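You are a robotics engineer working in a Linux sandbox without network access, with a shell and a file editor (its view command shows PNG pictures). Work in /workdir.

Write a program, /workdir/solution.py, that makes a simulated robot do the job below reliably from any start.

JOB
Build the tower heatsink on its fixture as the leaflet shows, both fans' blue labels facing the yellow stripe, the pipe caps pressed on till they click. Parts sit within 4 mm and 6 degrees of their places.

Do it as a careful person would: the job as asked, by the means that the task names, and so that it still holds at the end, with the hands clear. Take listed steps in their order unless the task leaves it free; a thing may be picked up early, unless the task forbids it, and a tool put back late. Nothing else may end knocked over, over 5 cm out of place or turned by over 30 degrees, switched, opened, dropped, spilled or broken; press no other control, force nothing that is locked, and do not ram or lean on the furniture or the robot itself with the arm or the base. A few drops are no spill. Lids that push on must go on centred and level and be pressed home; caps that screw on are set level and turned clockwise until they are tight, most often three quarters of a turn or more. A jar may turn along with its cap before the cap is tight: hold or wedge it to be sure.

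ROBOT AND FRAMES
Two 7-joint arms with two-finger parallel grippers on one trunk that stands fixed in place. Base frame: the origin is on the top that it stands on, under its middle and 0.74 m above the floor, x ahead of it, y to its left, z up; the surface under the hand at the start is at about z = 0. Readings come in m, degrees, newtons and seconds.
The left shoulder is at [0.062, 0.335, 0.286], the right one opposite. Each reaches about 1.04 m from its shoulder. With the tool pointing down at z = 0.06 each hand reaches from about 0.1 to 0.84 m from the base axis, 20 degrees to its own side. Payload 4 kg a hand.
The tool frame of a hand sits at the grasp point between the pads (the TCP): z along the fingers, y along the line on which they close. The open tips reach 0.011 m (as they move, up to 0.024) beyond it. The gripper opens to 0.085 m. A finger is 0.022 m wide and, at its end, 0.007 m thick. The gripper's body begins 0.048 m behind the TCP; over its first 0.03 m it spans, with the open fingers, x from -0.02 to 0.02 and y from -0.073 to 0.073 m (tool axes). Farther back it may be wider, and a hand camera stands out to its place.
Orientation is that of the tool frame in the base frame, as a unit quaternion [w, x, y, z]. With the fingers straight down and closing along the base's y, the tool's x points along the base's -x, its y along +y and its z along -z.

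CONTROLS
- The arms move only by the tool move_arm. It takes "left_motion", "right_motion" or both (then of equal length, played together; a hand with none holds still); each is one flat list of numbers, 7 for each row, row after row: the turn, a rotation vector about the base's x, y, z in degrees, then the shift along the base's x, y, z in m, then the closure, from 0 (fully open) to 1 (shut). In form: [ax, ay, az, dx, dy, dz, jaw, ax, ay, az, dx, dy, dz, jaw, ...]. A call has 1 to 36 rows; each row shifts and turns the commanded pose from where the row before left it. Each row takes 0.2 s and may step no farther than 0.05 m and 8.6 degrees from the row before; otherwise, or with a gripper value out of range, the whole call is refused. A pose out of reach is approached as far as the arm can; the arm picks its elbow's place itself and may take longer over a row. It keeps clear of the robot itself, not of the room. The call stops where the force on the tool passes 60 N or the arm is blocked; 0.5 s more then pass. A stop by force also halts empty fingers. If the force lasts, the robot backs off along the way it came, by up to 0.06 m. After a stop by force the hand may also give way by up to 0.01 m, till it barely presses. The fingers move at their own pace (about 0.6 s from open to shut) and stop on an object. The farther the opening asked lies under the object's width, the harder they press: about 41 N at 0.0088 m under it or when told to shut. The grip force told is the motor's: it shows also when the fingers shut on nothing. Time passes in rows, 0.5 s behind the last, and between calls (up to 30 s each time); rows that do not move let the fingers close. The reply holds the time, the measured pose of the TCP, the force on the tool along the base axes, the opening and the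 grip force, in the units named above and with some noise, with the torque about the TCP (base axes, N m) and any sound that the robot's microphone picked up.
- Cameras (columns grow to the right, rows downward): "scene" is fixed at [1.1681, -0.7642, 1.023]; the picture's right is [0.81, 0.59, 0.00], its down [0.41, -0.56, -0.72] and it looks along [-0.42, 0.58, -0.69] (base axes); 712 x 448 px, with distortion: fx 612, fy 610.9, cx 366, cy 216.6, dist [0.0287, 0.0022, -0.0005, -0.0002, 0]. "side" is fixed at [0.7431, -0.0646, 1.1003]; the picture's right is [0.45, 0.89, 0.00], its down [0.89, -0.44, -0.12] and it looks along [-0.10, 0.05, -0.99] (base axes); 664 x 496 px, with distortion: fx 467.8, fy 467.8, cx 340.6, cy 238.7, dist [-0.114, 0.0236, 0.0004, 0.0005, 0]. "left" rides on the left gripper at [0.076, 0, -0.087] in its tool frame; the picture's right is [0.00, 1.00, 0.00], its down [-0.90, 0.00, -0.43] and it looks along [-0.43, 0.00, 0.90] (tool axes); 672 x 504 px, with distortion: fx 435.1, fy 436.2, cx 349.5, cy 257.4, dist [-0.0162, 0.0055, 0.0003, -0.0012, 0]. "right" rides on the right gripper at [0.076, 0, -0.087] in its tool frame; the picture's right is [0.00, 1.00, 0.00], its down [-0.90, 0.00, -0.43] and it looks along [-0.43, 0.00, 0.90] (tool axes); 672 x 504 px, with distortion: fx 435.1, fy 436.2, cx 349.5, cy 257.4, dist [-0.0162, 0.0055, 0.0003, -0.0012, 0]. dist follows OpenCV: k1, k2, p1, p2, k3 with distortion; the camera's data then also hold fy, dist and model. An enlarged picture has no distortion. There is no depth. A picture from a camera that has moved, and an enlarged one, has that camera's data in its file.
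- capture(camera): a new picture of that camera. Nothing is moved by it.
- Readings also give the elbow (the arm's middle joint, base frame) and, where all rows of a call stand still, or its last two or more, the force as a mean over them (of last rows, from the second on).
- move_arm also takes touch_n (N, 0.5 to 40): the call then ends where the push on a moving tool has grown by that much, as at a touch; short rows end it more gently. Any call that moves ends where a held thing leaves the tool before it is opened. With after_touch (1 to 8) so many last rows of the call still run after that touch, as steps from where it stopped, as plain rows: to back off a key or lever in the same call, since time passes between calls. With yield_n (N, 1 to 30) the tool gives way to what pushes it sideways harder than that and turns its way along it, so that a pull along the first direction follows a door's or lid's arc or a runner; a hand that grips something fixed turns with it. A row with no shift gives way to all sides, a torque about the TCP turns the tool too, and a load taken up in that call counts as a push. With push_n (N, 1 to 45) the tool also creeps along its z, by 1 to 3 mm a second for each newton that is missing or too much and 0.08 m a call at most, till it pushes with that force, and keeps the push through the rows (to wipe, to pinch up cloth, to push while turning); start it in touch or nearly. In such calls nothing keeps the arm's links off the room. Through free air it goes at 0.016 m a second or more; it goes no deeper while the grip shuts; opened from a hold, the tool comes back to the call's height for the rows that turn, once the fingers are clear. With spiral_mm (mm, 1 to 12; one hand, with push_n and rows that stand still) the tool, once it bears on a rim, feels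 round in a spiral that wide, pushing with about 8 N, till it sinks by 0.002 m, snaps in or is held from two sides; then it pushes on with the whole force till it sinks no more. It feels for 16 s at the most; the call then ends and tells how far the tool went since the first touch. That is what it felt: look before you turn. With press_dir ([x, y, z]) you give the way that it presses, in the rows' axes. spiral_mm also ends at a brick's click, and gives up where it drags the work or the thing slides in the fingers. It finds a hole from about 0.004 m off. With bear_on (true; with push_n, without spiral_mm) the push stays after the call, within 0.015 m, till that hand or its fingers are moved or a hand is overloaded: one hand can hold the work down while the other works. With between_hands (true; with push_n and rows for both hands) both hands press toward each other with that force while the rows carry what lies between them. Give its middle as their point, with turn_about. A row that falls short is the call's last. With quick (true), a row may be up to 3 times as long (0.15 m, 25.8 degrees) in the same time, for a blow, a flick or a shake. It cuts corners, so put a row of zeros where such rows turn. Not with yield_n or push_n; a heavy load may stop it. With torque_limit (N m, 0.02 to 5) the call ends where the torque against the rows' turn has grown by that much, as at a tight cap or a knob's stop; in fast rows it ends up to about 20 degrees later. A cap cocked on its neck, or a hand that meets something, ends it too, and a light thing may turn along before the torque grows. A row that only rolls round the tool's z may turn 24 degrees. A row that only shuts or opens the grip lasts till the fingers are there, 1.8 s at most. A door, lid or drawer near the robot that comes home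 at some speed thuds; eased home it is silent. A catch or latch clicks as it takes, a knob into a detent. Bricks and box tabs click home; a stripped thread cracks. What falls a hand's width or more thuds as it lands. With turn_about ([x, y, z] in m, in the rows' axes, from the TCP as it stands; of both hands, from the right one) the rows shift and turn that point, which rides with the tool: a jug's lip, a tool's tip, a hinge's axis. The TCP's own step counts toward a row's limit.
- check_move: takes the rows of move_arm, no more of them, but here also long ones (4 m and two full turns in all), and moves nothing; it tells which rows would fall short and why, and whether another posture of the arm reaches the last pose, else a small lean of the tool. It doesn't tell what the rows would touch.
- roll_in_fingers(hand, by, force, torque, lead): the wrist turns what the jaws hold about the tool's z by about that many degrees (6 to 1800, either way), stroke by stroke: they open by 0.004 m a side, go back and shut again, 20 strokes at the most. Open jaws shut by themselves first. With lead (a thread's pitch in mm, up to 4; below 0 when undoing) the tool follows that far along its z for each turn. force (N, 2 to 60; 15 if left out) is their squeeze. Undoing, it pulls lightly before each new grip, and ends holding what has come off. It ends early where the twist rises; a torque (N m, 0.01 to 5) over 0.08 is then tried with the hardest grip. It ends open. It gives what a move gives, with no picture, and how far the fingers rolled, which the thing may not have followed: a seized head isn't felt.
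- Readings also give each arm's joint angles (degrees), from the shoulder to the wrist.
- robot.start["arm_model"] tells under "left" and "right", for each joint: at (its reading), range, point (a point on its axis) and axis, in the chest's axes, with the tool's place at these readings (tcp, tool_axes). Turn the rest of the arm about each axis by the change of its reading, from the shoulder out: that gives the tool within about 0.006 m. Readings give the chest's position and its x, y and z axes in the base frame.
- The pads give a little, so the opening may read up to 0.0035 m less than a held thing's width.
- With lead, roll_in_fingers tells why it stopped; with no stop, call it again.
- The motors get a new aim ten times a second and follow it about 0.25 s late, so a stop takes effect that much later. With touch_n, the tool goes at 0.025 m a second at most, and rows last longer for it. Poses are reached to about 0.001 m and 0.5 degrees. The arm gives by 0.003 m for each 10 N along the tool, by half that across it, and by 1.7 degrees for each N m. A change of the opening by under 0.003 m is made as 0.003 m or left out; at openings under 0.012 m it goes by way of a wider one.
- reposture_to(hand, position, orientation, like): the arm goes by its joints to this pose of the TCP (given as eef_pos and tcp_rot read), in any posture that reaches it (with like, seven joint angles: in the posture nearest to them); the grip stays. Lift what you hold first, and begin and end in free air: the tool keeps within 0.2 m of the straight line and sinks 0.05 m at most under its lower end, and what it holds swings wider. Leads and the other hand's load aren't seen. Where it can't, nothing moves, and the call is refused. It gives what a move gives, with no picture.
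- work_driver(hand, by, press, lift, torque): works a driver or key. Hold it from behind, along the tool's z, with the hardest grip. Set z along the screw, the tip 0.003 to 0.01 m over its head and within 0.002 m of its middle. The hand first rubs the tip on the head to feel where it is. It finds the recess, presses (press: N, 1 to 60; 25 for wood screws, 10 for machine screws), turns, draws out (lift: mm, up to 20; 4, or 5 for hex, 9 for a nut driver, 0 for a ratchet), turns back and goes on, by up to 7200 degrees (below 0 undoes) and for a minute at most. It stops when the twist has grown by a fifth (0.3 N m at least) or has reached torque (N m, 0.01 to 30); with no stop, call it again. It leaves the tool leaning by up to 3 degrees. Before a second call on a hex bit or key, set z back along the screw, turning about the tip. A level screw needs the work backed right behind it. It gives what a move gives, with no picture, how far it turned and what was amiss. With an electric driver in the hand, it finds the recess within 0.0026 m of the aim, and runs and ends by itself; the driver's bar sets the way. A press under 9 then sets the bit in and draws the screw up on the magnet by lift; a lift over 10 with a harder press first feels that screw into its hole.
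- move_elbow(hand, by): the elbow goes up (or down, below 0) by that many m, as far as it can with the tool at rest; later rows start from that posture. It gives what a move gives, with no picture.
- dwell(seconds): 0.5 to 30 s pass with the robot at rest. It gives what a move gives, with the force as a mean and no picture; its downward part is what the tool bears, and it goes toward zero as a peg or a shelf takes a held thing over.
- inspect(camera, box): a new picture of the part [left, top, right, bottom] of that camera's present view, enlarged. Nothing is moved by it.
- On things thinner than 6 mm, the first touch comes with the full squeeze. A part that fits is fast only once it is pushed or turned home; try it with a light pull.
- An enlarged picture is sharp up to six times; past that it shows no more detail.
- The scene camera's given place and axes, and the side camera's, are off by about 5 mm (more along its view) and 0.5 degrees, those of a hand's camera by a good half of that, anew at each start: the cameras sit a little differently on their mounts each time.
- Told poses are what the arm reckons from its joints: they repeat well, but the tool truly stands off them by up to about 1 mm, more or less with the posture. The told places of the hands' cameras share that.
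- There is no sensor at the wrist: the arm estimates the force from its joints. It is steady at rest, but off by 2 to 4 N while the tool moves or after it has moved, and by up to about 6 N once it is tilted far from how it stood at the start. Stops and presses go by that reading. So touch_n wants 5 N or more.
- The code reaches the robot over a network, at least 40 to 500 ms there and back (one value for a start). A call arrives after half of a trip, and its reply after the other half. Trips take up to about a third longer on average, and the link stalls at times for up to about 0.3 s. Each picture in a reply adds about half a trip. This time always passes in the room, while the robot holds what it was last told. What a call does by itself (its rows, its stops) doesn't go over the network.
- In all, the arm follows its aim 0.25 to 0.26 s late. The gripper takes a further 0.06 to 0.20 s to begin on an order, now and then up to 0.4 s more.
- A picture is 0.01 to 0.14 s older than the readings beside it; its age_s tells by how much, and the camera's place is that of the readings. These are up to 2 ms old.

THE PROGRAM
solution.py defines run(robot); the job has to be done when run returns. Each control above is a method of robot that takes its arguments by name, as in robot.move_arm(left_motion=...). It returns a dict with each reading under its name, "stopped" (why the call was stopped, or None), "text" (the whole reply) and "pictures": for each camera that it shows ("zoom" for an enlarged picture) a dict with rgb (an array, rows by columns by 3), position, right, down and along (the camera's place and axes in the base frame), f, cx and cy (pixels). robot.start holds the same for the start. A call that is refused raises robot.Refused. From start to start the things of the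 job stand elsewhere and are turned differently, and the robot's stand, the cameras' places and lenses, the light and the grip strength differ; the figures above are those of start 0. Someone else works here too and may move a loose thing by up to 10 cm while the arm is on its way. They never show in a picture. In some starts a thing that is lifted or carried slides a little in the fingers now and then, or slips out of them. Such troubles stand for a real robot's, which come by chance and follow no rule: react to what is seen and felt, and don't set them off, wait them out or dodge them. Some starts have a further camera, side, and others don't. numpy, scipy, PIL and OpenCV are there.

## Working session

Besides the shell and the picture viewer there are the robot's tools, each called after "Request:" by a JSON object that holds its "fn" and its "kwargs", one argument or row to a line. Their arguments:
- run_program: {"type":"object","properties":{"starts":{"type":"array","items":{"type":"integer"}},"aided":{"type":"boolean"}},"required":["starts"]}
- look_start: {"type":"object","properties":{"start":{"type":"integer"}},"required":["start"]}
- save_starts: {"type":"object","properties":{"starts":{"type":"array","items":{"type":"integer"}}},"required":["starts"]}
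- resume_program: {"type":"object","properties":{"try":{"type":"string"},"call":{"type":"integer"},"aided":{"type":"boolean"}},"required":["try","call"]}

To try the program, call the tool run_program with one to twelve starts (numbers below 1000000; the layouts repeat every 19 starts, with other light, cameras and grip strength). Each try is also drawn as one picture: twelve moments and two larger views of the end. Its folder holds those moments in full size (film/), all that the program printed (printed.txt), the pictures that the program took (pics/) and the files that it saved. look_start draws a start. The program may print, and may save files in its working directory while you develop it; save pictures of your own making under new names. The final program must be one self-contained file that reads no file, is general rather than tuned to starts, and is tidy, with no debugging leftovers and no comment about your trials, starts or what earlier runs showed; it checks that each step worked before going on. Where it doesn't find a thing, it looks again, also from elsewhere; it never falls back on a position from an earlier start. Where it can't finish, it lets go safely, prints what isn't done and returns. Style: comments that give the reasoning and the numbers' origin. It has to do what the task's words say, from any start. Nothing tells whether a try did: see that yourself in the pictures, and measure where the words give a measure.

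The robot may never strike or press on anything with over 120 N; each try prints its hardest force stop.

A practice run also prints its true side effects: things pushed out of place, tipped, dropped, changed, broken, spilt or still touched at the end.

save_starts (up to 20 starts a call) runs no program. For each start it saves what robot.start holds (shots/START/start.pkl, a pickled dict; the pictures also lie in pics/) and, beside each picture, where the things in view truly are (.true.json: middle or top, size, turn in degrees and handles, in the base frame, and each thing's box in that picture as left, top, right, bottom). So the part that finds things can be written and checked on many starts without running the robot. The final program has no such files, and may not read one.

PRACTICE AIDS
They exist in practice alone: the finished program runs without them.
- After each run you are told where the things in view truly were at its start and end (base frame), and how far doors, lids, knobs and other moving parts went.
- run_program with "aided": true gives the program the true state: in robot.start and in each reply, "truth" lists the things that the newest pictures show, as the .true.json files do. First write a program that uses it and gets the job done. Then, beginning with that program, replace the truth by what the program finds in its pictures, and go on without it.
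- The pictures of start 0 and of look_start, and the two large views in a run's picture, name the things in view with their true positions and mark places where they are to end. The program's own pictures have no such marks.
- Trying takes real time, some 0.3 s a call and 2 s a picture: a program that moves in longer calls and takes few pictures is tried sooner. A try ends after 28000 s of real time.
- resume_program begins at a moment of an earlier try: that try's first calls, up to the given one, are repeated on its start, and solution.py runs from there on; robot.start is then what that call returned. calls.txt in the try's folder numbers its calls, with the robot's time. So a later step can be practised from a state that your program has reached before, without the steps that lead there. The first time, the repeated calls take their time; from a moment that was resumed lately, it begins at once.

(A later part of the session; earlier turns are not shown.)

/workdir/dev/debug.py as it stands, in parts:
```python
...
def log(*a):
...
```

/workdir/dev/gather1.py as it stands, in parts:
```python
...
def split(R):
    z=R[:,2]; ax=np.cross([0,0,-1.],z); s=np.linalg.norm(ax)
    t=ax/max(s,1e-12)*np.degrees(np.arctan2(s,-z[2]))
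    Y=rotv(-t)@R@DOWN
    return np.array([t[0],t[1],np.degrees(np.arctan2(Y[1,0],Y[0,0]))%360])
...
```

View /tmp/m.png

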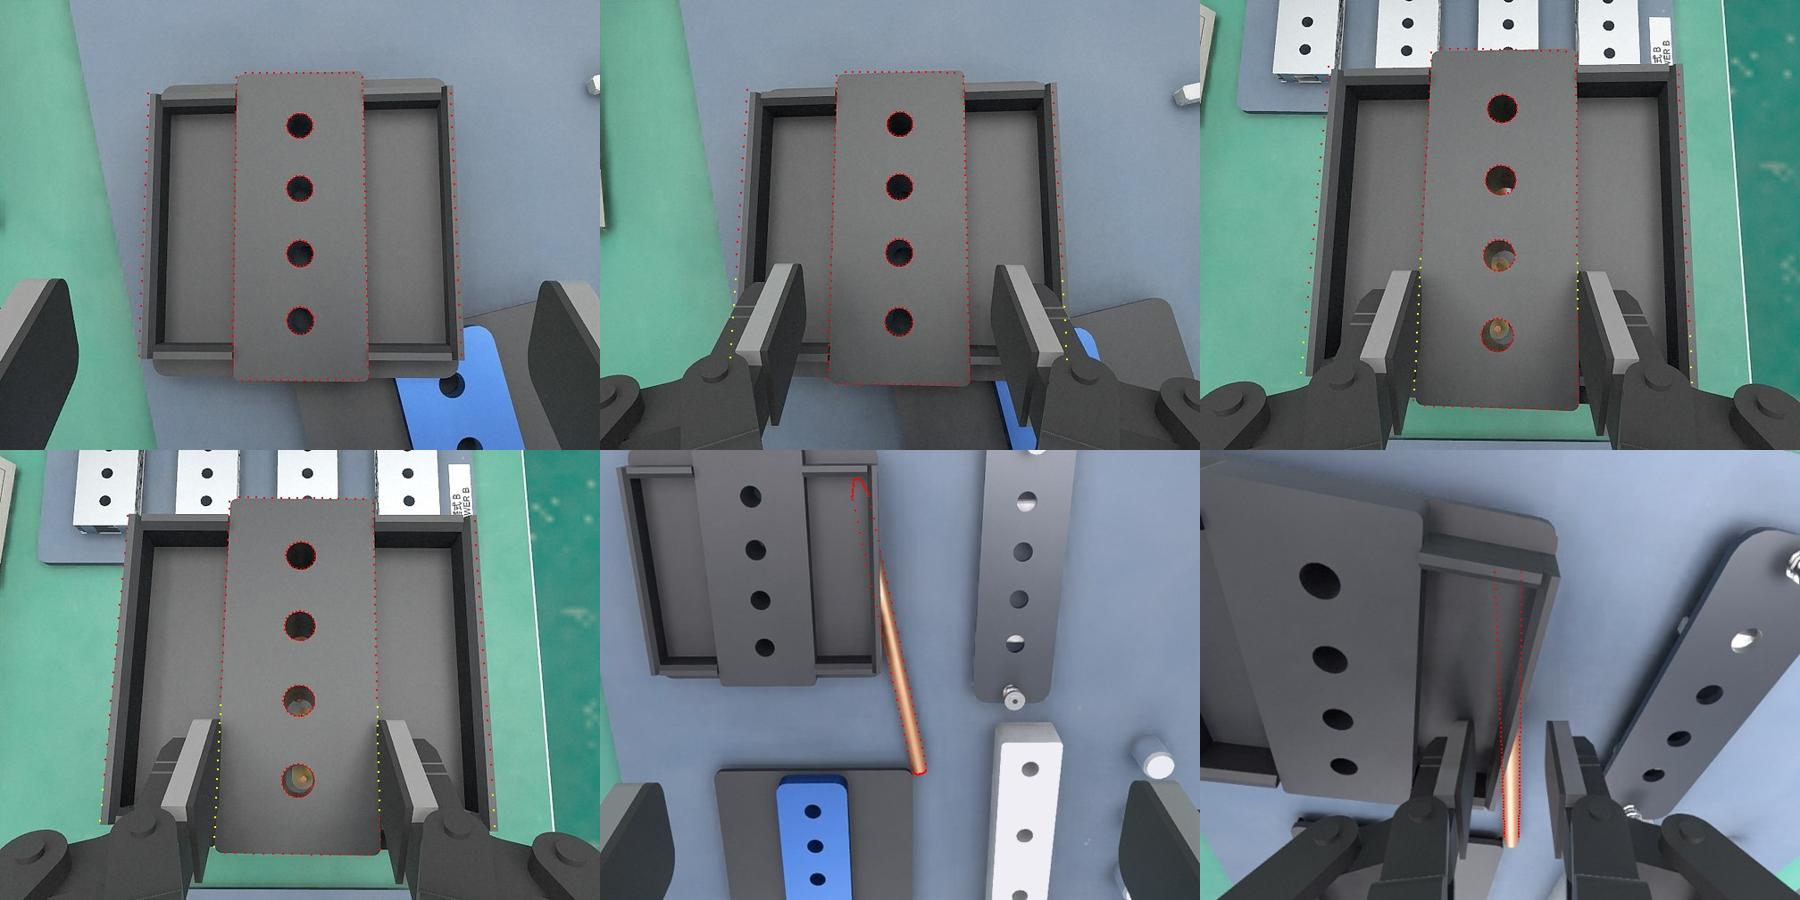

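```bash
cd /workdir && grep -v "^      mv\|^ends\|^press" runs/034_start16/log.txt | awk '/DROP pipe cap/{p=1} p' | sed 's/  */ /g; s/\[ /[/g' | cut -c1-150 | grep -v "^survey" | head -70; grep -n "out of reach\|short" runs/034_start16/log.txt | cut -c1-330 | head -8
```

```text
DROP pipe cap 0.42 from [584.2 -459.9 27. ] at [554.8 -319. 225.5] thud
TROUBLE dropped on purpose [554.8 -319. 225.5 127.2 127.2 0. ]
close pipe cap [652. -441. 27. 0. 0. 0.] q 0.45/0.40 #156
askew pipe cap False [644.1 -444.6 27. 0. 0. 0. ] 3 [644.2 -437. 8.3 0. 0. 0. ] q 0.42/0.30 #159
close pipe cap [584.6 -339.8 27. 0. 0. 0. ] q 1.00/1.00 #160
close pipe cap [584.5 -339.9 27. 0. 0. 0. ] q 1.00/1.00 #161
held pipe cap [0. -0.5 0.2 0.1 0.2 0. ] q 1.00/1.00 #162
entry False 5.9 [-0.2 -1.9 1. ]
seat True 1.2 [2.9 -0.5 2.9] [0.5 0.1 1.2 0.2 0.1 -0. ]
on cap 0.7 0
seated pipe cap [-0.1 -0.1 0. 0. 0. 0. ] q 1.00/1.00 #163
---- pipe cap [0, -33, 0] 2023.5
close pipe cap [503.5 -269.6 27. 0. 0. 0. ] q 0.32/0.10 #164
askew pipe cap False [500.7 -274.8 27. 0. 0. 0. ] 3 [500.5 -271.6 12.8 0. 0. 0. ] q 0.22/0.30 #167
close pipe cap [647.3 -431.3 27. 0. 0. 0. ] q 0.57/0.40 #169
askew pipe cap False [640.4 -436.3 27. 0. 0. 0. ] 3 [644.2 -437. 8. 0. 0. 0. ] q 0.45/0.40 #172
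askew pipe cap True [621.9 -436.6 13.8 0. 0. 1.6] 3 [623.2 -416.5 4.8 -0. -12.1 -179. ] q 0.33/0.12 #175
askew pipe cap True [621.7 -461. 13.8 0. 0. 1.5] 3 [623.5 -463.2 6.1 10.5 -0.1 -0.8] q 0.38/0.15 #178
askew pipe cap True [622. -411.7 13.8 -0. -0. 0.1] 3 [623.5 -416.5 5.9 0.4 -24.4 -177.9] q 0.37/0.12 #181
askew pipe cap False [562.8 -127.7 27. 0. 0. 0. ] 3 [562.2 -121.8 16.6 0. 0. 0. ] q 0.23/0.20 #184
askew pipe cap True [647. -441. 13.8 -0. -0. 25.2] 3 [648.4 -441.8 7.8 1.6 0.5 23.6] q 0.85/0.82 #187
close pipe cap [648.1 -441.7 8. 1.6 0.5 23.9] q 0.96/0.97 #188
TROUBLE the pipe cap slipped out of the fingers [643.7 -431.6 44.2 89.8 137.2 -14.6]
askew pipe cap True [621.5 -460.8 13.8 -0. -0. 1.6] 3 [623. -463.4 6.1 10.2 -0.1 -0.7] q 0.36/0.15 #192
askew pipe cap True [621.4 -415.4 13.8 -0. -0. 0.8] 3 [623.1 -416.6 4.2 -0.1 -28.9 -177.4] q 0.33/0.12 #195
askew pipe cap True [650.9 -442.1 13.8 -0. -0. 33.1] 3 [652. -443.5 7.4 2. 0.8 32.2] q 0.85/0.88 #198
close pipe cap [651.9 -443.4 8. 2. 0.8 32.7] q 0.98/0.97 #199
TROUBLE the pipe cap slipped out of the fingers [502. -107.6 226.5 -83.8 -84.9 -58.4]
seated pipe cap [3.1 -4.2 0. 0. 0. 0. ] q 0.25/0.10 #200
seated pipe cap [3.4 2.8 0. 0. 0. 0. ] q 0.25/0.00 #201
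seated pipe cap [2.8 4.1 0. 0. 0. 0. ] q 0.30/0.00 #202
askew pipe cap True [621.4 -461.1 13.8 -0. 0. -0. ] 3 [623.1 -463.2 6. -0.7 -20.5 177.2] q 0.34/0.17 #206
askew pipe cap True [621.5 -415.3 13.9 -0. 0. 0.2] 3 [623.1 -416.6 4.4 -0.3 -27.4 -177.5] q 0.40/0.24 #209
askew pipe cap False [501. -216.6 27. 0. 0. 0. ] 3 [518.2 -212.9 10.4 0. 0. 0. ] q 0.26/0.20 #212
askew pipe cap True [621.4 -436.9 13.8 0. 0. 177.8] 3 [623.3 -416.7 5.5 -6.9 -0.1 0.3] q 0.30/0.12 #215
askew pipe cap True [524.8 -471.7 13.8 0. 0. 88.7] 3 [525.6 -466.6 28. -0.1 0.3 -90.4] q 0.37/0.15 #218
askew pipe cap True [623.3 99.6 13.8 0. 0. 179.1] 3 [623.6 86.8 6.4 3.7 0. -0.9] q 0.37/0.12 #222
askew pipe cap True [623.2 124.8 13.9 0. -0. -0.6] 3 [623.6 133.1 5.4 -0.5 -23.4 -176.5] q 0.39/0.18 #225
askew pipe cap False [520.6 -211.2 27. 0. 0. 0. ] 3 [518.1 -212.6 10.3 0. 0. 0. ] q 0.32/0.30 #228
askew pipe cap True [621.9 130. 13.8 -0. -0. -1.3] 3 [623.6 133.4 5.6 -0.5 -24.2 -177.1] q 0.37/0.24 #232
askew pipe cap False [322.7 4.7 27. 0. 0. 0. ] 3 [315.2 7. 13.2 0. 0. 0. ] q 0.61/0.60 #235
askew pipe cap True [621.9 84.2 13.9 0. -0. 179.5] 3 [623.7 86.5 5.9 -0.2 -17.4 177.8] q 0.35/0.12 #238
askew pipe cap False [500.4 -207.4 27. 0. 0. 0. ] 3 [500.6 -216.1 12.4 0. 0. 0. ] q 0.28/0.20 #241
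close pipe cap [612.2 -421.4 27. 0. 0. 0. ] q 0.12/0.00 #243
askew pipe cap False [613.9 -425.8 27. 0. 0. 0. ] 3 [621.8 -411.5 6.1 0. 0. 0. ] q 0.21/0.20 #246
close pipe cap [503.7 -269.4 27. 0. 0. 0. ] q 0.23/0.00 #247
askew pipe cap False [497.2 -270.6 27. 0. 0. 0. ] 3 [501.1 -271.9 13.3 0. 0. 0. ] q 0.23/0.20 #250
askew pipe cap False [165.4 -120.8 27. 0. 0. 0. ] 3 [161. -130.4 6.9 0. 0. 0. ] q 0.29/0.30 #253
askew pipe cap True [237. -157.8 27. 0. 0. 0. ] 3 [240.8 -158.5 39.4 0. 0. 0. ] q 0.50/0.40 #256
askew pipe cap True [190.5 -191.3 27. 0. 0. 0. ] 3 [190.6 -198.5 21.3 0. 0. 0. ] q 0.26/0.00 #259
askew pipe cap False [318.8 -1.6 27. 0. 0. 0. ] 3 [315.6 7.5 13.3 0. 0. 0. ] q 0.60/0.40 #262
askew pipe cap False [514.6 -219.1 27. 0. 0. 0. ] 3 [519. -211.9 11.8 0. 0. 0. ] q 0.19/0.10 #265
askew pipe cap True [620.9 -430.9 13.8 -0. -0. 179.6] 3 [622.9 -416.8 3.4 -0.8 -26.6 -177.7] q 0.31/0.12 #269
askew pipe cap False [499.2 -285.3 27. 0. 0. 0. ] 3 [500.4 -272. 12.6 0. 0. 0. ] q 0.24/0.30 #272
askew pipe cap False [517.5 -285.5 27. 0. 0. 0. ] 3 [518.2 -272.8 9.7 0. 0. 0. ] q 0.29/0.30 #275
askew pipe cap True [623. 137.2 13.8 -0. -0. 0.2] 3 [623.5 133.2 4.9 -0.5 -24.1 -177.3] q 0.38/0.11 #279
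askew pipe cap False [562.9 -115.4 27. 0. 0. 0. ] 3 [563.5 -122.1 18. 0. 0. 0. ] q 0.39/0.40 #282
askew pipe cap False [763.2 408.6 27. 0. 0. 0. ] 3 [770.7 403.4 57.5 0. 0. 0. ] q 0.06/0.00 #285
askew pipe cap True [789.7 100.8 13.8 -0. -0. 43.6] 3 [783.5 85.2 40.4 2.5 1.6 19.3] q 0.00/0.00 #288
close pipe cap [472.8 259.3 27. 0. 0. 0. ] q 0.25/0.30 #290
askew pipe cap False [467.7 262.6 27. 0. 0. 0. ] 3 [470. 264.7 8.7 0. 0. 0. ] q 0.28/0.20 #293
askew pipe cap True [219.8 118.4 13.8 0. 0. 2.5] 3 [223.7 111.1 19.9 13.9 0.4 -2.9] q 0.31/0.17 #296
askew pipe cap True [220.1 101.4 13.8 -0. -0. 1.6] 3 [223.5 95.1 9. 1.4 -0. 1.9] q 0.21/0.00 #299
askew pipe cap True [620.9 116.6 13.7 0. 0. 179.7] 3 [623.8 133.6 5.3 0.1 -6.5 -178.4] q 0.41/0.18 #302
askew pipe cap False [613.7 107.1 27. 0. 0. 0. ] 3 [622. 109.9 63.3 0. 0. 0. ] q 0.18/0.10 #305
FAILED no loose pipe cap was found that could be taken
528:      mv l 1230.9 [356.2 -30.2  63.9] d [  1.6 -26.3  -8.5] F [-1.6 -1.2  0.7] w 85.1 q [  48   76   46  131 -115  117  175]  ['left hand out of reach, approached as far as the arm can: row 4 (row 4: joint 6, 7 at its end (1 is at the shoulder); short by 0.006 m and 0.0 degrees)']
593:      mv l 1427.2 [ 556.5 -128.3  291.4] d [-0.1 28.1  0.9] F [1.2 1.5 1.4] w 85.1 q [ 41  64 -19   4  16 111  36]  ['left hand out of reach, approached as far as the arm can: row 34 (row 34: joint 4 at its end (1 is at the shoulder); short by 0.006 m and 2.0 degrees)']
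595:      mv l 1432.6 [ 555.5 -134.8  290.8] d [-1.1 21.6  0.3] F [-0.4  2.1 -0.1] w 85.1 q [ 42  65 -28   1  25 112  39]  ['left hand out of reach, approached as far as the arm can: row 1 (row 1: joint 4 at its end (1 is at the shoulder); short by 0.013 m and 4.0 degrees)']
596:      mv l 1433.8 [ 554.  -133.9  295.2] d [ -1.5   0.9 -35.6] F [ 0.4  2.  -1.4] w 85.1 q [ 42  64 -28   1  25 112  39]  ['left hand out of reach, approached as far as the arm can: row 1 (row 1: joint 4 at its end (1 is at the shoulder); short by 0.006 m and 0.0 degrees)']
597:      mv l 1440.4 [ 566.1 -125.   292.5] d [-41.6 -19.7   2. ] F [ 0.6  0.4 -0.2] w 85.1 q [ 42  64   4   1  -4 112  19]  ['left hand out of reach, approached as far as the arm can: row 8 (row 8: joint 4 at its end (1 is at the shoulder); short by 0.006 m and 6.0 degrees)']
598:      mv l 1445.6 [ 576.2 -118.4  290.9] d [-31.5 -13.1   0.4] F [-0.1  0.9  0.3] w 85.1 q [ 41  64  23   1 -23 112   4]  ['left hand out of reach, approached as far as the arm can: row 5 (row 5: joint 4 at its end (1 is at the shoulder); short by 0.004 m and 3.0 degrees)']
599:      mv l 1446.7 [ 575.3 -117.5  295.8] d [ -0.9   0.9 -35.1] F [ 0.   1.2 -2.1] w 85.1 q [ 41  64  23   1 -23 112   4]  ['left hand out of reach, approached as far as the arm can: row 1 (row 1: joint 4 at its end (1 is at the shoulder); short by 0.006 m and 0.0 degrees)']
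603:      mv l 1459.5 [555.9 -54.8 337.6] d [ -0.6  -0.3 -12.4] F [ 1.8  1.3 -0.9] w 85.1 q [  42   56   34   10  -28  117 -125]  ['left hand out of reach, approached as far as the arm can: row 3 (row 3: joint 6 at its end (1 is at the shoulder); short by 0.012 m and 0.0 degrees)']
```

```bash
cd /workdir && for d in runs/0*; do if [ -f $d/log.txt ]; then s=$(grep "TROUBLE.*slipped\|^DROP" $d/log.txt | sed 's/TROUBLE the //; s/ slipped out of the fingers//; s/DROP.*/D/; s/  */ /g; s/\[ /[/' | awk '{ if ($0=="D") printf "D; "; else {n=split($0,a,"["); split(a[2],b," "); printf "%s z%d; ", a[1], b[3]}}'); n=$(grep -c '^----' $d/log.txt); [ -n "$s" ] && echo "$(basename $d) ($n): $s"; fi; done
```

```text
014_start11 (16): fan cradle  z79; 
014_start16 (16): fin pack  z62; fan  z109; 
014_start2 (12): fin pack  z198; 
014_start5 (16): top cover  z163; 
015_start16 (4): heat pipe  z289; heat pipe  z329; 
015_start2 (19): spring bracket  z57; 
016_start13 (0): D; D; D; D; D; D; D; D; D; D; D; D; 
016_start2 (0): D; D; D; D; D; D; spring bracket z0; D; D; D; D; D; 
016_start6 (0): D; D; D; D; D; D; D; D; D; D; 
016_start7 (0): D; D; D; D; D; D; D; D; D; D; D; 
025_start2 (5): D; 
025_start5 (5): D; 
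025_start7 (5): D; 
026_start1 (19): D; D; D; D; D; 
026_start14 (19): D; heat pipe  z252; D; D; D; D; 
026_start5 (19): D; heat pipe  z229; D; fin pack  z245; D; fin pack  z249; fin pack  z64; D; D; 
027_start101 (19): heat pipe  z311; 
027_start102 (12): fin pack  z200; 
027_start104 (19): fan  z262; 
027_start106 (15): top cover  z229; 
027_start109 (12): fan cradle  z246; fin pack  z247; 
027_start110 (15): fan cradle  z74; top cover  z227; 
031_start106 (1): top cover  z231; 
033_start102 (3): fin pack  z209; 
034_start11 (19): D; D; D; fan cradle  z197; fan cradle  z244; D; D; D; 
034_start16 (19): D; D; D; D; fin pack  z165; fan  z226; D; D; pipe cap  z44; pipe cap  z226; 
034_start2 (19): D; D; D; spring bracket  z56; D; D; D; 
034_start7 (19): D; D; D; D; D; D; 
```

```bash
cd /workdir && grep -n "heard" runs/034_start11/log.txt | sed 's/  */ /g; s/\[ /[/g; s/ q \[[^]]*\]//' | cut -c1-220; grep -n "^----\|^DROP\|TROUBLE\|^seat " runs/034_start11/log.txt | sed 's/  */ /g; s/\[ /[/g' | cut -c1-120 | head -64
```

```text
841: mv r 1773.9 [500.3 33.5 199.8] d [0. 1.2 2.4] F [0.6 -0.9 22.3] w 0.0 ['heard: snap']
876: mv r 1832.1 [500.8 11.8 200.1] d [0. 0.5 2.5] F [0.2 -2.2 16.8] w 0.0 ['heard: snap']
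938: mv r 1934.4 [500.5 -10.1 199.7] d [0.2 0.3 2.1] F [1.2 -1.9 23.6] w 0.0 ['heard: snap']
977: mv r 1996.3 [501. -31.9 199.8] d [0.4 0.4 2. ] F [1.5 -0.6 14.5] w 0.0 ['heard: snap']
33:---- base block [0, 0, 0] 108.0
50:DROP base block 0.32 from [584.2 -195.1 30.5] at [571.5 -165.4 228.3] thud
51:TROUBLE dropped on purpose [571.5 -165.4 228.3 127.3 126.9 -0.4]
74:seat True 0.5 [2.3 -0.6 -2.8] [0.1 -0.4 0.5 0.1 0.1 0.2]
79:---- heat pipe [0, 33, 0] 195.8
102:seat True -0.1 [2.6 -2.2 -1.8] [0.3 -0.5 -0.1 -0.1 0.2 -0. ]
107:---- heat pipe [0, 11, 0] 246.2
124:seat True -0.1 [3.4 -2.1 -0.8] [-0.2 -0.1 -0.1 0.1 -0.1 -0. ]
129:---- heat pipe [0, -11, 0] 285.9
139:DROP heat pipe 0.31 from [519.2 -290.1 158. ] at [515.1 -230.3 334.7] thud
140:TROUBLE dropped on purpose [515.1 -230.3 334.7 -127.2 -127.2 0.4]
172:seat True -1.5 [0.8 1.1 -2.1] [-0.6 -0.3 -1.5 0.2 -0.2 -0.3]
177:---- heat pipe [0, -33, 0] 394.0
201:seat True -0.3 [1.2 -2.2 -0.4] [0.5 -0. -0.3 -0.3 0.3 -0.1]
206:---- spring bracket [0, 0, 0] 447.1
221:DROP spring bracket 0.22 from [509.4 -195.3 17.6] at [508.7 -254.9 256.8] 
222:TROUBLE dropped on purpose [508.7 -254.9 256.8 -105.4 -105.5 -36.4]
250:seat True 0.3 [1.3 -0.7 -2. ] [0.1 -0.2 0.3 0.3 -0.1 -0.2]
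255:---- fan cradle [0, 0, 0] 548.5
271:TROUBLE the fan cradle slipped out of the fingers [393.9 -224.7 197.8 -107.4 -107.6 -32.8]
290:TROUBLE the fan cradle slipped out of the fingers [390.2 -243.7 244.3 -109.1 -106.1 -34.1]
314:seat True 108.3 [1.6 -1.4 -2.4] [-0.3 0.3 108.3 -0. 0.1 0.1]
323:seat True 108.3 [2. -0.5 -2.1] [-0.6 0.7 108.3 -0.3 0. 0.1]
332:seat True 109.2 [2.1 0.1 -2.1] [0.5 0.7 109.2 0.2 0.1 -0.4]
341:seat True 108.4 [2. 0.4 -3. ] [0. 0.5 108.4 -0. 0. 0.1]
344:TROUBLE the fan cradle would not go down to its seat [500.6 -35.1 225.2 -105.4 -107.8 -34.1]
374:seat True 103.2 [0.8 -0.5 -2.3] [-0.3 0.7 103.2 0.5 0.1 -0.1]
382:seat True 104.0 [1.8 -0.5 -3.9] [0. -0.5 104. -0.3 -0. 0. ]
390:seat True 100.8 [0.5 0.2 -2.3] [-0.4 0.4 100.8 0.1 0.2 0. ]
398:seat True 103.2 [3.1 -0.7 -1.8] [-0. -0.2 103.2 -0.3 -0.2 0. ]
401:TROUBLE the fan cradle would not go down to its seat [501.4 -35.7 226. -107.1 -107.3 -33.2]
433:seat True 0.5 [2.5 -1.1 -1. ] [-0.3 -0.2 0.5 0.3 0.4 0.2]
438:---- fin pack [0, 0, 0] 906.3
462:seat True 0.4 [0.8 0.2 1.2] [0.9 0. 0.4 -0. -0.7 0. ]
467:---- fin pack [0, 0, 14] 968.8
485:seat True 1.3 [0.8 -0.4 2.3] [0. -0.1 1.3 -0. 0.7 -0.5]
490:---- fin pack [0, 0, 28] 1014.1
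500:DROP fin pack 0.11 from [581. 190.7 19.6] at [580.9 235.8 210.8] 
501:TROUBLE dropped on purpose [580.9 235.8 210.8 115.6 -115.4 22.3]
527:seat True 0.8 [0.7 -0.7 3.3] [0.8 -0.5 0.8 -0. -0.3 -0.1]
532:---- fin pack [0, 0, 42] 1095.4
551:seat True 1.3 [1.4 0.7 3.8] [0.6 -0.8 1.3 -0.3 0.2 0.3]
556:---- fin pack [0, 0, 56] 1139.5
574:seat True 0.9 [0.7 0.1 3.4] [0.5 0.4 0.9 -0. -0.5 -0.3]
579:---- fan [-35, 0, 0] 1181.8
605:seat True 0.2 [0. 0.2 -1.1] [-0.5 -0.1 0.2 -0.4 0.1 0.4]
610:---- fan [35, 0, 0] 1234.7
620:DROP fan 0.27 from [569.4 350.2 85.1] at [564.6 303.4 262.1] thud
621:TROUBLE dropped on purpose [564.6 303.4 262.1 -179.8 -0.4 -0.2]
655:TROUBLE the fan had to be set down for a better grip [354.5 44.8 73.5 83.9 -83.6 58.7]
765:seat True -0.8 [-0.6 -0.4 0.7] [0.2 -0.7 -0.8 0.2 -0. -0.1]
770:---- top cover [0, 0, 0] 1651.1
794:seat True 1.1 [2. -1.8 -1.3] [0.9 0.5 1.1 0.2 -0.2 0.1]
799:---- pipe cap [0, 33, 0] 1704.9
824:seat True 0.9 [0.9 -1.4 0.2] [0.7 0.2 0.9 -0.2 0.2 -0. ]
847:---- pipe cap [0, 11, 0] 1780.0
864:seat True 1.0 [1.9 -1. 0.2] [0.5 0.2 1. 0.1 0. -0. ]
884:---- pipe cap [0, -11, 0] 1840.0
894:DROP pipe cap 0.18 from [584. -290.3 27. ] at [581.3 -284.3 226.9] thud
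895:TROUBLE dropped on purpose [581.3 -284.3 226.9 127.2 126.9 -0.2]
919:seat True 1.0 [0.5 -1.2 -0.9] [0.4 0.1 1. 0. 0.2 -0. ]
944:---- pipe cap [0, -33, 0] 1940.6
962:seat True 0.8 [3.2 -0.8 0.1] [1. -0.2 0.8 -0.1 0. -0. ]
```

View /workdir/runs/034_start11/film.png

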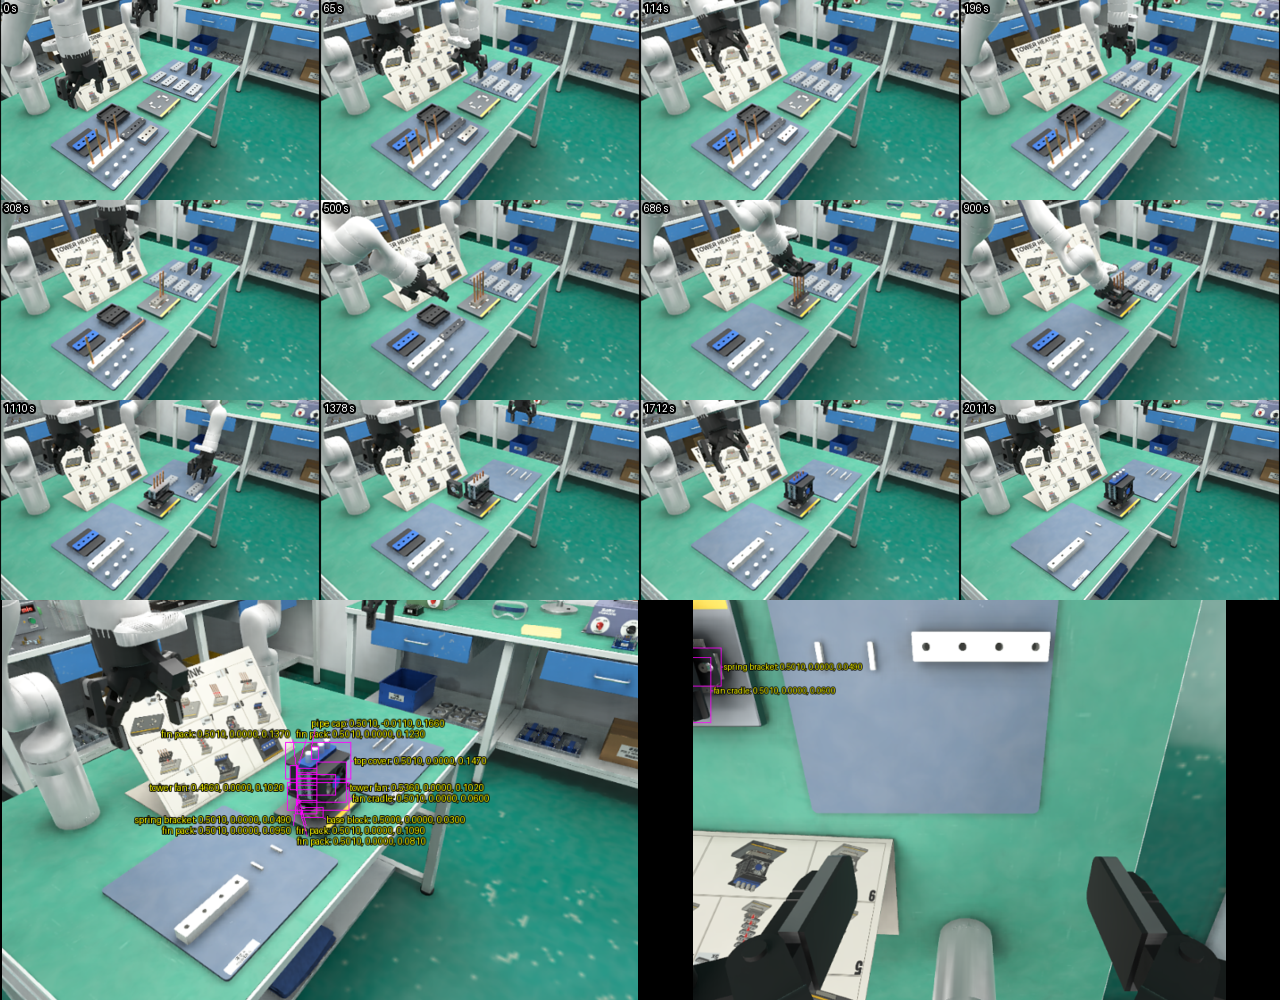

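```bash
cd /workdir && sed -n 256,292p runs/034_start11/log.txt | grep -v "^survey" | sed 's/  */ /g; s/\[ /[/g; s/ q \[[^]]*\]//' | cut -c1-260; ls runs/014_start11 | grep -v "^[ov][0-9]"; ls runs/034_start11 | grep -v "^[ov][0-9]"; grep -B8 "TROUBLE" runs/014_start11/log.txt | sed 's/  */ /g; s/\[ /[/g; s/ q \[[^]]*\]//' | cut -c1-260 | head -30
```

```text
 mv r 555.9 [473.3 -290.1 337.9] d [1.5 0.3 -0.7] F [1.9 0.7 -1.8] w 85.3 
 mv r 564.3 [395.8 -223.7 224.9] d [0.8 0.3 -0.1] F [2.5 0.6 -1.7] w 85.3 
 mv r 568.8 [395.7 -223.9 139.7] d [0.7 0.1 -0.9] F [2. -1.3 -1.4] w 85.3 {'touch_n': 10} 
close fan cradle [394.2 -190.3 33.8 0. -0. -0.1] q 0.99/1.00 #54
 mv r 573.2 [394.2 -224. 65.9] d [0.1 0.2 -1.3] F [0.7 0. -0.2] w 54.0 {'touch_n': 10} 
close fan cradle [394.2 -190.4 33.4 0. -0. -0.1] q 0.89/0.56 #55
 mv r 574.9 [394.3 -224.1 66.1] d [0.2 0.2 -0.8] F [0.7 0. -0.3] w 54.0 
 mv r 576.8 [394.7 -224. 48. ] d [0.5 0.3 -1.4] F [3. 0.6 -2.2] w 54.0 {'touch_n': 9} 
 mv r 578.5 [394.9 -224.2 48.1] d [0.7 0.1 -1.3] F [3.3 0.2 -1.9] w 44.0 
 mv r 580.1 [394. -224.3 78.5] d [-0.2 0. -0.9] F [1.1 -0.5 -3.1] w 44.0 
 mv r 581.8 [393.9 -224.7 197.8] d [-106.1 -190.7 -26.1] F [1.1 -0.4 -2.4] w 0.0 ['stopped in row 5 (right hand): the held thing left the tool; the commanded pose is now the measured one']
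TROUBLE the fan cradle slipped out of the fingers [393.9 -224.7 197.8 -107.4 -107.6 -32.8]
 mv r 583.5 [393.6 -224.7 250. ] d [-0.3 0. 0. ] F [1.8 0.6 -2.2] w 0.0 
 mv r 585.5 [393.6 -224.7 249.8] d [-0.3 0. -0.2] F [1.8 0.6 -2.2] w 84.8 
 mv r 592.4 [471.5 -290.2 339.1] d [-0.3 0.2 0.5] F [2.5 -0.4 -0.7] w 84.8 
 mv r 600.8 [390.6 -242.7 225.1] d [-0.2 -0.2 0.1] F [1.4 0.3 -1.7] w 84.8 
 mv r 605.2 [390.4 -242.4 141.8] d [-0.4 0.1 0.6] F [2.4 -0.5 -2.1] w 84.8 {'touch_n': 10} 
close fan cradle [390.9 -208.7 33.6 0. -0. -0.9] q 1.00/1.00 #57
 mv r 609.7 [390.1 -242.5 68.8] d [-0.3 0.1 1.8] F [1.7 -0.6 -1.5] w 54.0 {'touch_n': 10} 
close fan cradle [390.9 -208.7 33.7 0.1 -0. -0.9] q 0.87/0.67 #58
 mv r 611.4 [390.2 -242.5 68.8] d [-0.2 0.2 1.7] F [1.7 -0.6 -1.5] w 54.0 
 mv r 612.5 [390.2 -242.6 67.2] d [-0.2 0.1 0.1] F [2.4 0.3 -1.9] w 54.0 
 mv r 614.4 [390.9 -243.4 50. ] d [0.5 -0.7 0.4] F [0.9 0.2 -2.9] w 54.0 {'touch_n': 9} 
 mv r 616.2 [390.4 -242.5 50. ] d [0. 0.2 0.4] F [1.4 0.5 -2.7] w 44.0 
 mv r 617.9 [390.6 -243. 80.1] d [0.2 -0.3 0.5] F [2.1 -0.3 -2.9] w 44.0 
 mv r 619.7 [390.2 -243.7 244.3] d [-109.6 -208.7 18.6] F [3.1 0.9 -1.1] w 0.0 ['stopped in row 7 (right hand): the held thing left the tool; the commanded pose is now the measured one']
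TROUBLE the fan cradle slipped out of the fingers [390.2 -243.7 244.3 -109.1 -106.1 -34.1]
 mv r 621.0 [390. -243.8 264.5] d [-0.2 -0.1 0.2] F [2.3 -0.2 -2.2] w 0.0 
 mv r 623.4 [389.9 -243.8 264.1] d [-0.3 -0.1 -0.2] F [2.3 -0.3 -2.2] w 85.3 
calls.txt
film
film.png
log.txt
pics
printed.txt
solution.py
calls.txt
film
film.png
log.txt
pics
printed.txt
solution.py
state.pkl
close fan cradle [394.4 -189.9 33. 0. 0. 0.2] q 0.99/0.96/1.00 free z 33.3 #42
 mv r 356.9 [393.6 -223.9 66.2] d [-0.9 -0.1 -0.3] F [2.1 -1.4 -1.8] w 54.0 
close fan cradle [394.6 -190.2 33. 0. 0. 0.2] q 0.80/0.00/0.94 free z 33.3 #43
 mv r 358.5 [393.7 -224. 66.3] d [-1. 0.1 -0.2] F [2.1 -1.4 -1.8] w 54.0 
 mv r 359.6 [394.9 -224.1 66.2] d [0.2 -0. -0.3] F [1.9 -1.7 -2.8] w 54.0 
 mv r 361.5 [394.7 -223.9 49.1] d [-0. 0.2 0.1] F [1.7 -0.3 -1.3] w 54.0 {'touch_n': 9} 
 mv r 363.6 [394.5 -224. 49. ] d [-0.2 0.1 0. ] F [2.1 -0.3 -1.3] w 44.0 
 mv r 365.7 [394.4 -224.3 79.3] d [-0.3 -0.2 0.3] F [3.2 0.2 -3. ] w 0.0 ['stopped in row 5 (right hand): the held thing left the tool; the commanded pose is now the measured one']
TROUBLE the fan cradle slipped out of the fingers [394.4 -224.3 79.3 -107.2 -107.8 -33.8]
--
 mv r 766.6 [471.2 -290. 338.9] d [-0.2 -0.2 0.3] F [2.4 -1.5 -1.3] w 85.3 
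 mv r 769.3 [531.4 -199.4 338.8] d [0. 0.4 0.2] F [3.2 -1.2 -2.4] w 85.3 
 mv r 770.9 [531.1 -199.5 350.5] d [-0.3 -0.1 0.5] F [2.4 -1.2 -2.5] w 85.3 
 mv l 775.9 [472. 200.8 338.7] d [-0.2 0.1 0.1] F [0.1 2.6 -1.3] w 85.3 
 mv l 777.5 [471.9 200.6 350.7] d [-0.1 -0.2 0.7] F [-1.8 1.8 -0.9] w 85.3 
 mv r 782.6 [391.7 -359.7 338.3] d [0.3 0.1 -0.3] F [1.6 -0.3 -2.7] w 85.3 
 mv r 784.1 [391.8 -359.7 350.4] d [0.1 0. 0.4] F [2.8 -0.2 -1.2] w 85.3 
 mv l 789.1 [472.3 361.6 338.6] d [0.1 0.9 0. ] F [-2. 1.6 1.2] w 85.3 
TROUBLE no loose pipe cap was found [472.3 361.6 338.6 175.6 -0.4 38.9]
```

```bash
cd /workdir && python3 - <<'E'
import re
for i,l in enumerate(open('runs/034_start11/log.txt')):
    m=re.search(r'mv (\w) (\S+) \[([^\]]*)\] d \[([^\]]*)\] F \[([^\]]*)\] w (\S+)',l)
    if m:
        F=list(map(float,m[5].split())); t=float(m[2])
        if (sum(f*f for f in F)**.5>8 and t<1700) or F[2]<-6: print(i+1,m[1],t,m[3].split(),F,m[6],l[l.rfind("['"):][:90].strip() if "['" in l else '')
E
grep -c . runs/034_start11/calls.txt; grep -n "thud\|heard" runs/034_start11/calls.txt | head; sed -n 1,3p runs/034_start11/calls.txt | cut -c1-200
```

```text
830
1 1.4 s move_arm
2 2.5 s move_arm
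3 10.2 s reposture_to
```

```bash
cd /workdir && awk '$2>=195 && $2<=197' runs/034_start11/calls.txt; grep "^----" runs/034_start7/log.txt | head -2; grep -m1 "^DROP" runs/034_start7/log.txt; grep -m1 "^DROP" runs/034_start16/log.txt;  grep -m1 "^DROP" runs/034_start2/log.txt; awk '$2>=190 && $2<=215' runs/034_start7/calls.txt; printf 'def run(robot):\n    robot.dwell(seconds=0.5)\n' > solution.py
```

```text
81 195.8 s move_arm
82 196.0 s inspect
---- base block [0, 0, 0] 110.8
---- heat pipe [0, 33, 0] 428.2
DROP base block 0.48 from [ 634.6 -194.8   30.3] at [592.5 -96.7 227.4]  thud
DROP base block 0.26 from [ 584.2 -244.9   29.8] at [ 580.7 -237.1  227.3]  thud
DROP base block 0.51 from [ 584.8 -245.1   29.6] at [ 526.5 -110.6  228.6]  thud
72 199.5 s move_arm
73 201.1 s move_arm
74 208.6 s move_arm
75 208.8 s inspect
76 210.5 s move_arm
77 211.6 s move_arm
78 212.8 s move_arm
```

Request:
{"fn": "resume_program", "kwargs": {
  "try": "034_start11",
  "call": 82
}}

```text
start 11: the program ran to its end; ended at 197 s after 1 calls; force stops 0; side effects: none; picture: runs/035_start11/film.png
truly, at the start (base frame, m): base block middle [0.585, -0.195, 0.018], turned 90.0 degrees; spring bracket middle [0.51, -0.195, 0.021], turned 90.0 degrees; fan cradle middle [0.395, -0.19, 0.021], turned 90.0 degrees; tower fan middle [0.57, 0.35, 0.046], turned 90.0 degrees; tower fan middle [0.485, 0.35, 0.046], turned 90.0 degrees; fin pack middle [0.581, 0.19, 0.013], turned 90.0 degrees; fin pack middle [0.507, 0.19, 0.013], turned 90.0 degrees; fin pack middle [0.433, 0.19, 0.013], turned 90.0 degrees; fin pack middle [0.359, 0.19, 0.013], turned 90.0 degrees; fin pack middle [0.385, 0.35, 0.013], turned 90.0 degrees; top cover middle [0.41,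 -0.35, 0.015], turned 90.0 degrees; short heat pipe middle [0.52, -0.41, 0.082], turned 90.0 degrees; short heat pipe middle [0.52, -0.37, 0.082], turned 90.0 degrees; short heat pipe middle [0.52, -0.33, 0.082], turned 90.0 degrees; short heat pipe middle [0.52, -0.29, 0.082], turned 90.0 degrees; pipe cap middle [0.585, -0.41, 0.017], turned 90.0 degrees
truly, at the end (base frame, m): base block middle [0.5, 0.0, 0.03], turned 90.0 degrees; spring bracket middle [0.51, -0.195, 0.021], turned 90.0 degrees; fan cradle middle [0.395, -0.19, 0.021], turned 90.0 degrees; tower fan middle [0.57, 0.35, 0.046], turned 90.0 degrees; tower fan middle [0.485, 0.35, 0.046], turned 90.0 degrees; fin pack middle [0.581, 0.19, 0.013], turned 90.0 degrees; fin pack middle [0.507, 0.19, 0.013], turned 90.0 degrees; fin pack middle [0.433, 0.19, 0.013], turned 90.0 degrees; fin pack middle [0.359, 0.19, 0.013], turned 90.0 degrees; fin pack middle [0.385, 0.35, 0.013], turned 90.0 degrees; top cover middle [0.41, -0.35, 0.015], turned 90.0 degrees; short heat pipe middle [0.52, -0.41, 0.082], turned 90.0 degrees; short heat pipe middle [0.52, -0.37, 0.082], turned 90.0 degrees; short heat pipe middle [0.52, -0.33, 0.082], turned 90.0 degrees; short heat pipe middle [0.52, -0.29, 0.082], turned 90.0 degrees; pipe cap middle [0.585, -0.41, 0.017], turned 90.0 degrees
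```

Request:
{"fn": "resume_program", "kwargs": {
  "try": "034_start7",
  "call": 75
}}

```text
start 7: the program ran to its end; ended at 210 s after 1 calls; force stops 0; side effects: none; picture: runs/036_start7/film.png
truly, at the start (base frame, m): base block middle [0.635, -0.195, 0.018], turned 90.0 degrees; spring bracket middle [0.56, -0.195, 0.021], turned 90.0 degrees; fan cradle middle [0.445, -0.19, 0.021], turned 90.0 degrees; tower fan middle [0.62, 0.362, 0.046], turned 89.0 degrees; tower fan middle [0.535, 0.363, 0.046], turned 89.0 degrees; fin pack middle [0.629, 0.202, 0.013], turned 89.0 degrees; fin pack middle [0.555, 0.203, 0.013], turned 89.0 degrees; fin pack middle [0.481, 0.204, 0.013], turned 89.0 degrees; fin pack middle [0.407, 0.205, 0.013], turned 89.0 degrees; fin pack middle [0.435, 0.365, 0.013], turned 89.0 degrees; top cover middle [0.46, -0.35, 0.015], turned 90.0 degrees; short heat pipe middle [0.57, -0.41, 0.082], turned 90.0 degrees; short heat pipe middle [0.57, -0.37, 0.082], turned 90.0 degrees; short heat pipe middle [0.57, -0.33, 0.082], turned 90.0 degrees; short heat pipe middle [0.57, -0.29, 0.082], turned 90.0 degrees; pipe cap middle [0.635, -0.41, 0.017], turned 90.0 degrees
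truly, at the end (base frame, m): base block middle [0.635, -0.195, 0.018], turned 90.0 degrees; spring bracket middle [0.56, -0.195, 0.021], turned 90.0 degrees; fan cradle middle [0.445, -0.19, 0.021], turned 90.0 degrees; tower fan middle [0.62, 0.362, 0.046], turned 89.0 degrees; tower fan middle [0.535, 0.363, 0.046], turned 89.0 degrees; fin pack middle [0.629, 0.202, 0.013], turned 89.0 degrees; fin pack middle [0.555, 0.203, 0.013], turned 89.0 degrees; fin pack middle [0.481, 0.204, 0.013], turned 89.0 degrees; fin pack middle [0.407, 0.205, 0.013], turned 89.0 degrees; fin pack middle [0.435, 0.365, 0.013], turned 89.0 degrees; top cover middle [0.46, -0.35, 0.015], turned 90.0 degrees; short heat pipe middle [0.57, -0.41, 0.082], turned 90.0 degrees; short heat pipe middle [0.57, -0.37, 0.082], turned 90.0 degrees; short heat pipe middle [0.57, -0.33, 0.082], turned 90.0 degrees; short heat pipe middle [0.57, -0.29, 0.082], turned 90.0 degrees; pipe cap middle [0.635, -0.41, 0.017], turned 90.0 degrees
```

```bash
cd /workdir && awk '$2>=548 && $2<=549 || $2>=623 && $2<=624 || $2>=906 && $2<=907' runs/034_start11/calls.txt; grep -v "^      mv\|^ends\|^press\|^survey" runs/034_start7/log.txt | awk '/---- base/{p=1} /---- heat/{p=0} p' | sed 's/  */ /g; s/\[ /[/g' | cut -c1-150
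```

```text
227 548.5 s move_arm
228 548.7 s inspect
257 623.4 s move_arm
372 906.3 s move_arm
373 906.4 s inspect
---- base block [0, 0, 0] 110.8
askew base block False [560. -219.5 29.9 -0. -0. -1.1] 3 [560. -216.9 17. -0.1 0.3 0. ] q 0.42/0.17 #17
askew base block True [554.1 -172.5 44. 0. 0. 0. ] 3 [567.7 -156.4 11.5 -7.5 2.6 -0.8] q 0.36/0.15 #20
askew base block False [634.5 -195.3 30.1 0. -0. 0. ] 3 [635.1 -194.9 30.2 0.1 0.5 0. ] q 0.99/1.00 #23
close base block [634.6 -194.8 30.3 0.1 0.5 0.1] q 1.00/1.00 #24
DROP base block 0.48 from [634.6 -194.8 30.3] at [592.5 -96.7 227.4] thud
TROUBLE dropped on purpose [592.5 -96.7 227.4 127.4 127.2 0. ]
seated base block [2. 0.7 0. -0. 0. 0.1] q 0.35/0.32 #25
seated base block [-3.1 -3. 0. 0. 0. 0. ] q 0.26/0.00 #26
seated base block [-0.6 -1.4 -0.1 0. -0. -0. ] q 0.36/0.39 #27
close base block [560.1 -191.2 29.8 0. -0. -1.4] q 0.28/0.00 #29
askew base block False [560.2 -197.6 29.8 -0. 0. 0.1] 3 [560.1 -194.6 16.7 -0.3 0.7 0.1] q 0.48/0.00 #32
askew base block True [567. -378.2 44. 0. 0. 0.2] 3 [567.1 -383. 28. -0.1 3.6 0.1] q 0.45/0.11 #35
askew base block True [567. -317.2 44. -0. -0. -0.1] 3 [566.6 -317. 27.3 0. -0.9 0. ] q 0.33/0.00 #38
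askew base block False [560.5 -241.5 30. -0. -0. 0.5] 3 [559.9 -216.7 16.4 -0.2 0.3 0.2] q 0.46/0.15 #41
askew base block False [631.3 -193. 29.9 -0. 0. 0.2] 3 [631.7 -193.9 30. -0.1 0.6 0.2] q 0.91/0.92 #44
close base block [631. -193.8 30.2 -0.1 0.6 0.1] q 1.00/1.00 #45
held base block [-0.4 -0.6 0. -0.1 0.1 0. ] q 0.98/0.95 #46
entry False 0.9 [-0.6 -1.4 -1.8]
seat True 0.1 [-1. -1. -0.9] [-0.2 0.1 0.1 0. 0.1 -0.1]
seated base block [0.5 0.2 0.4 -0. -0. -0. ] q 1.00/1.00 #47
```

Request:
{"fn": "resume_program", "kwargs": {
  "try": "034_start11",
  "call": 257
}}

```text
start 11: the program ran to its end; ended at 630 s after 1 calls; force stops 0; side effects: none; picture: runs/037_start11/film.png
truly, at the start (base frame, m): base block middle [0.585, -0.195, 0.018], turned 90.0 degrees; spring bracket middle [0.51, -0.195, 0.021], turned 90.0 degrees; fan cradle middle [0.395, -0.19, 0.021], turned 90.0 degrees; tower fan middle [0.57, 0.35, 0.046], turned 90.0 degrees; tower fan middle [0.485, 0.35, 0.046], turned 90.0 degrees; fin pack middle [0.581, 0.19, 0.013], turned 90.0 degrees; fin pack middle [0.507, 0.19, 0.013], turned 90.0 degrees; fin pack middle [0.433, 0.19, 0.013], turned 90.0 degrees; fin pack middle [0.359, 0.19, 0.013], turned 90.0 degrees; fin pack middle [0.385, 0.35, 0.013], turned 90.0 degrees; top cover middle [0.41, -0.35, 0.015], turned 90.0 degrees; short heat pipe middle [0.52, -0.41, 0.082], turned 90.0 degrees; short heat pipe middle [0.52, -0.37, 0.082], turned 90.0 degrees; short heat pipe middle [0.52, -0.33, 0.082], turned 90.0 degrees; short heat pipe middle [0.52, -0.29, 0.082], turned 90.0 degrees; pipe cap middle [0.585, -0.41, 0.017], turned 90.0 degrees
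truly, at the end (base frame, m): base block middle [0.5, 0.0, 0.03], turned 90.0 degrees; spring bracket middle [0.499, 0.0, 0.049], turned 90.0 degrees; fan cradle middle [0.395, -0.194, 0.021], turned 90.0 degrees; tower fan middle [0.57, 0.35, 0.046], turned 90.0 degrees; tower fan middle [0.485, 0.35, 0.046], turned 90.0 degrees; fin pack middle [0.581, 0.19, 0.013], turned 90.0 degrees; fin pack middle [0.507, 0.19, 0.013], turned 90.0 degrees; fin pack middle [0.433, 0.19, 0.013], turned 90.0 degrees; fin pack middle [0.359, 0.19, 0.013], turned 90.0 degrees; fin pack middle [0.385, 0.35, 0.013], turned 90.0 degrees; top cover middle [0.41, -0.35, 0.015], turned 90.0 degrees; short heat pipe middle [0.598, 0.168, 0.024], turned 95.0 degrees; short heat pipe middle [0.5, 0.033, 0.098], turned 90.0 degrees; short heat pipe middle [0.5, 0.011, 0.098], turned 90.0 degrees; short heat pipe middle [0.534, -0.224, 0.01], turned -34.0 degrees; pipe cap middle [0.585, -0.41, 0.017], turned 90.0 degrees
```

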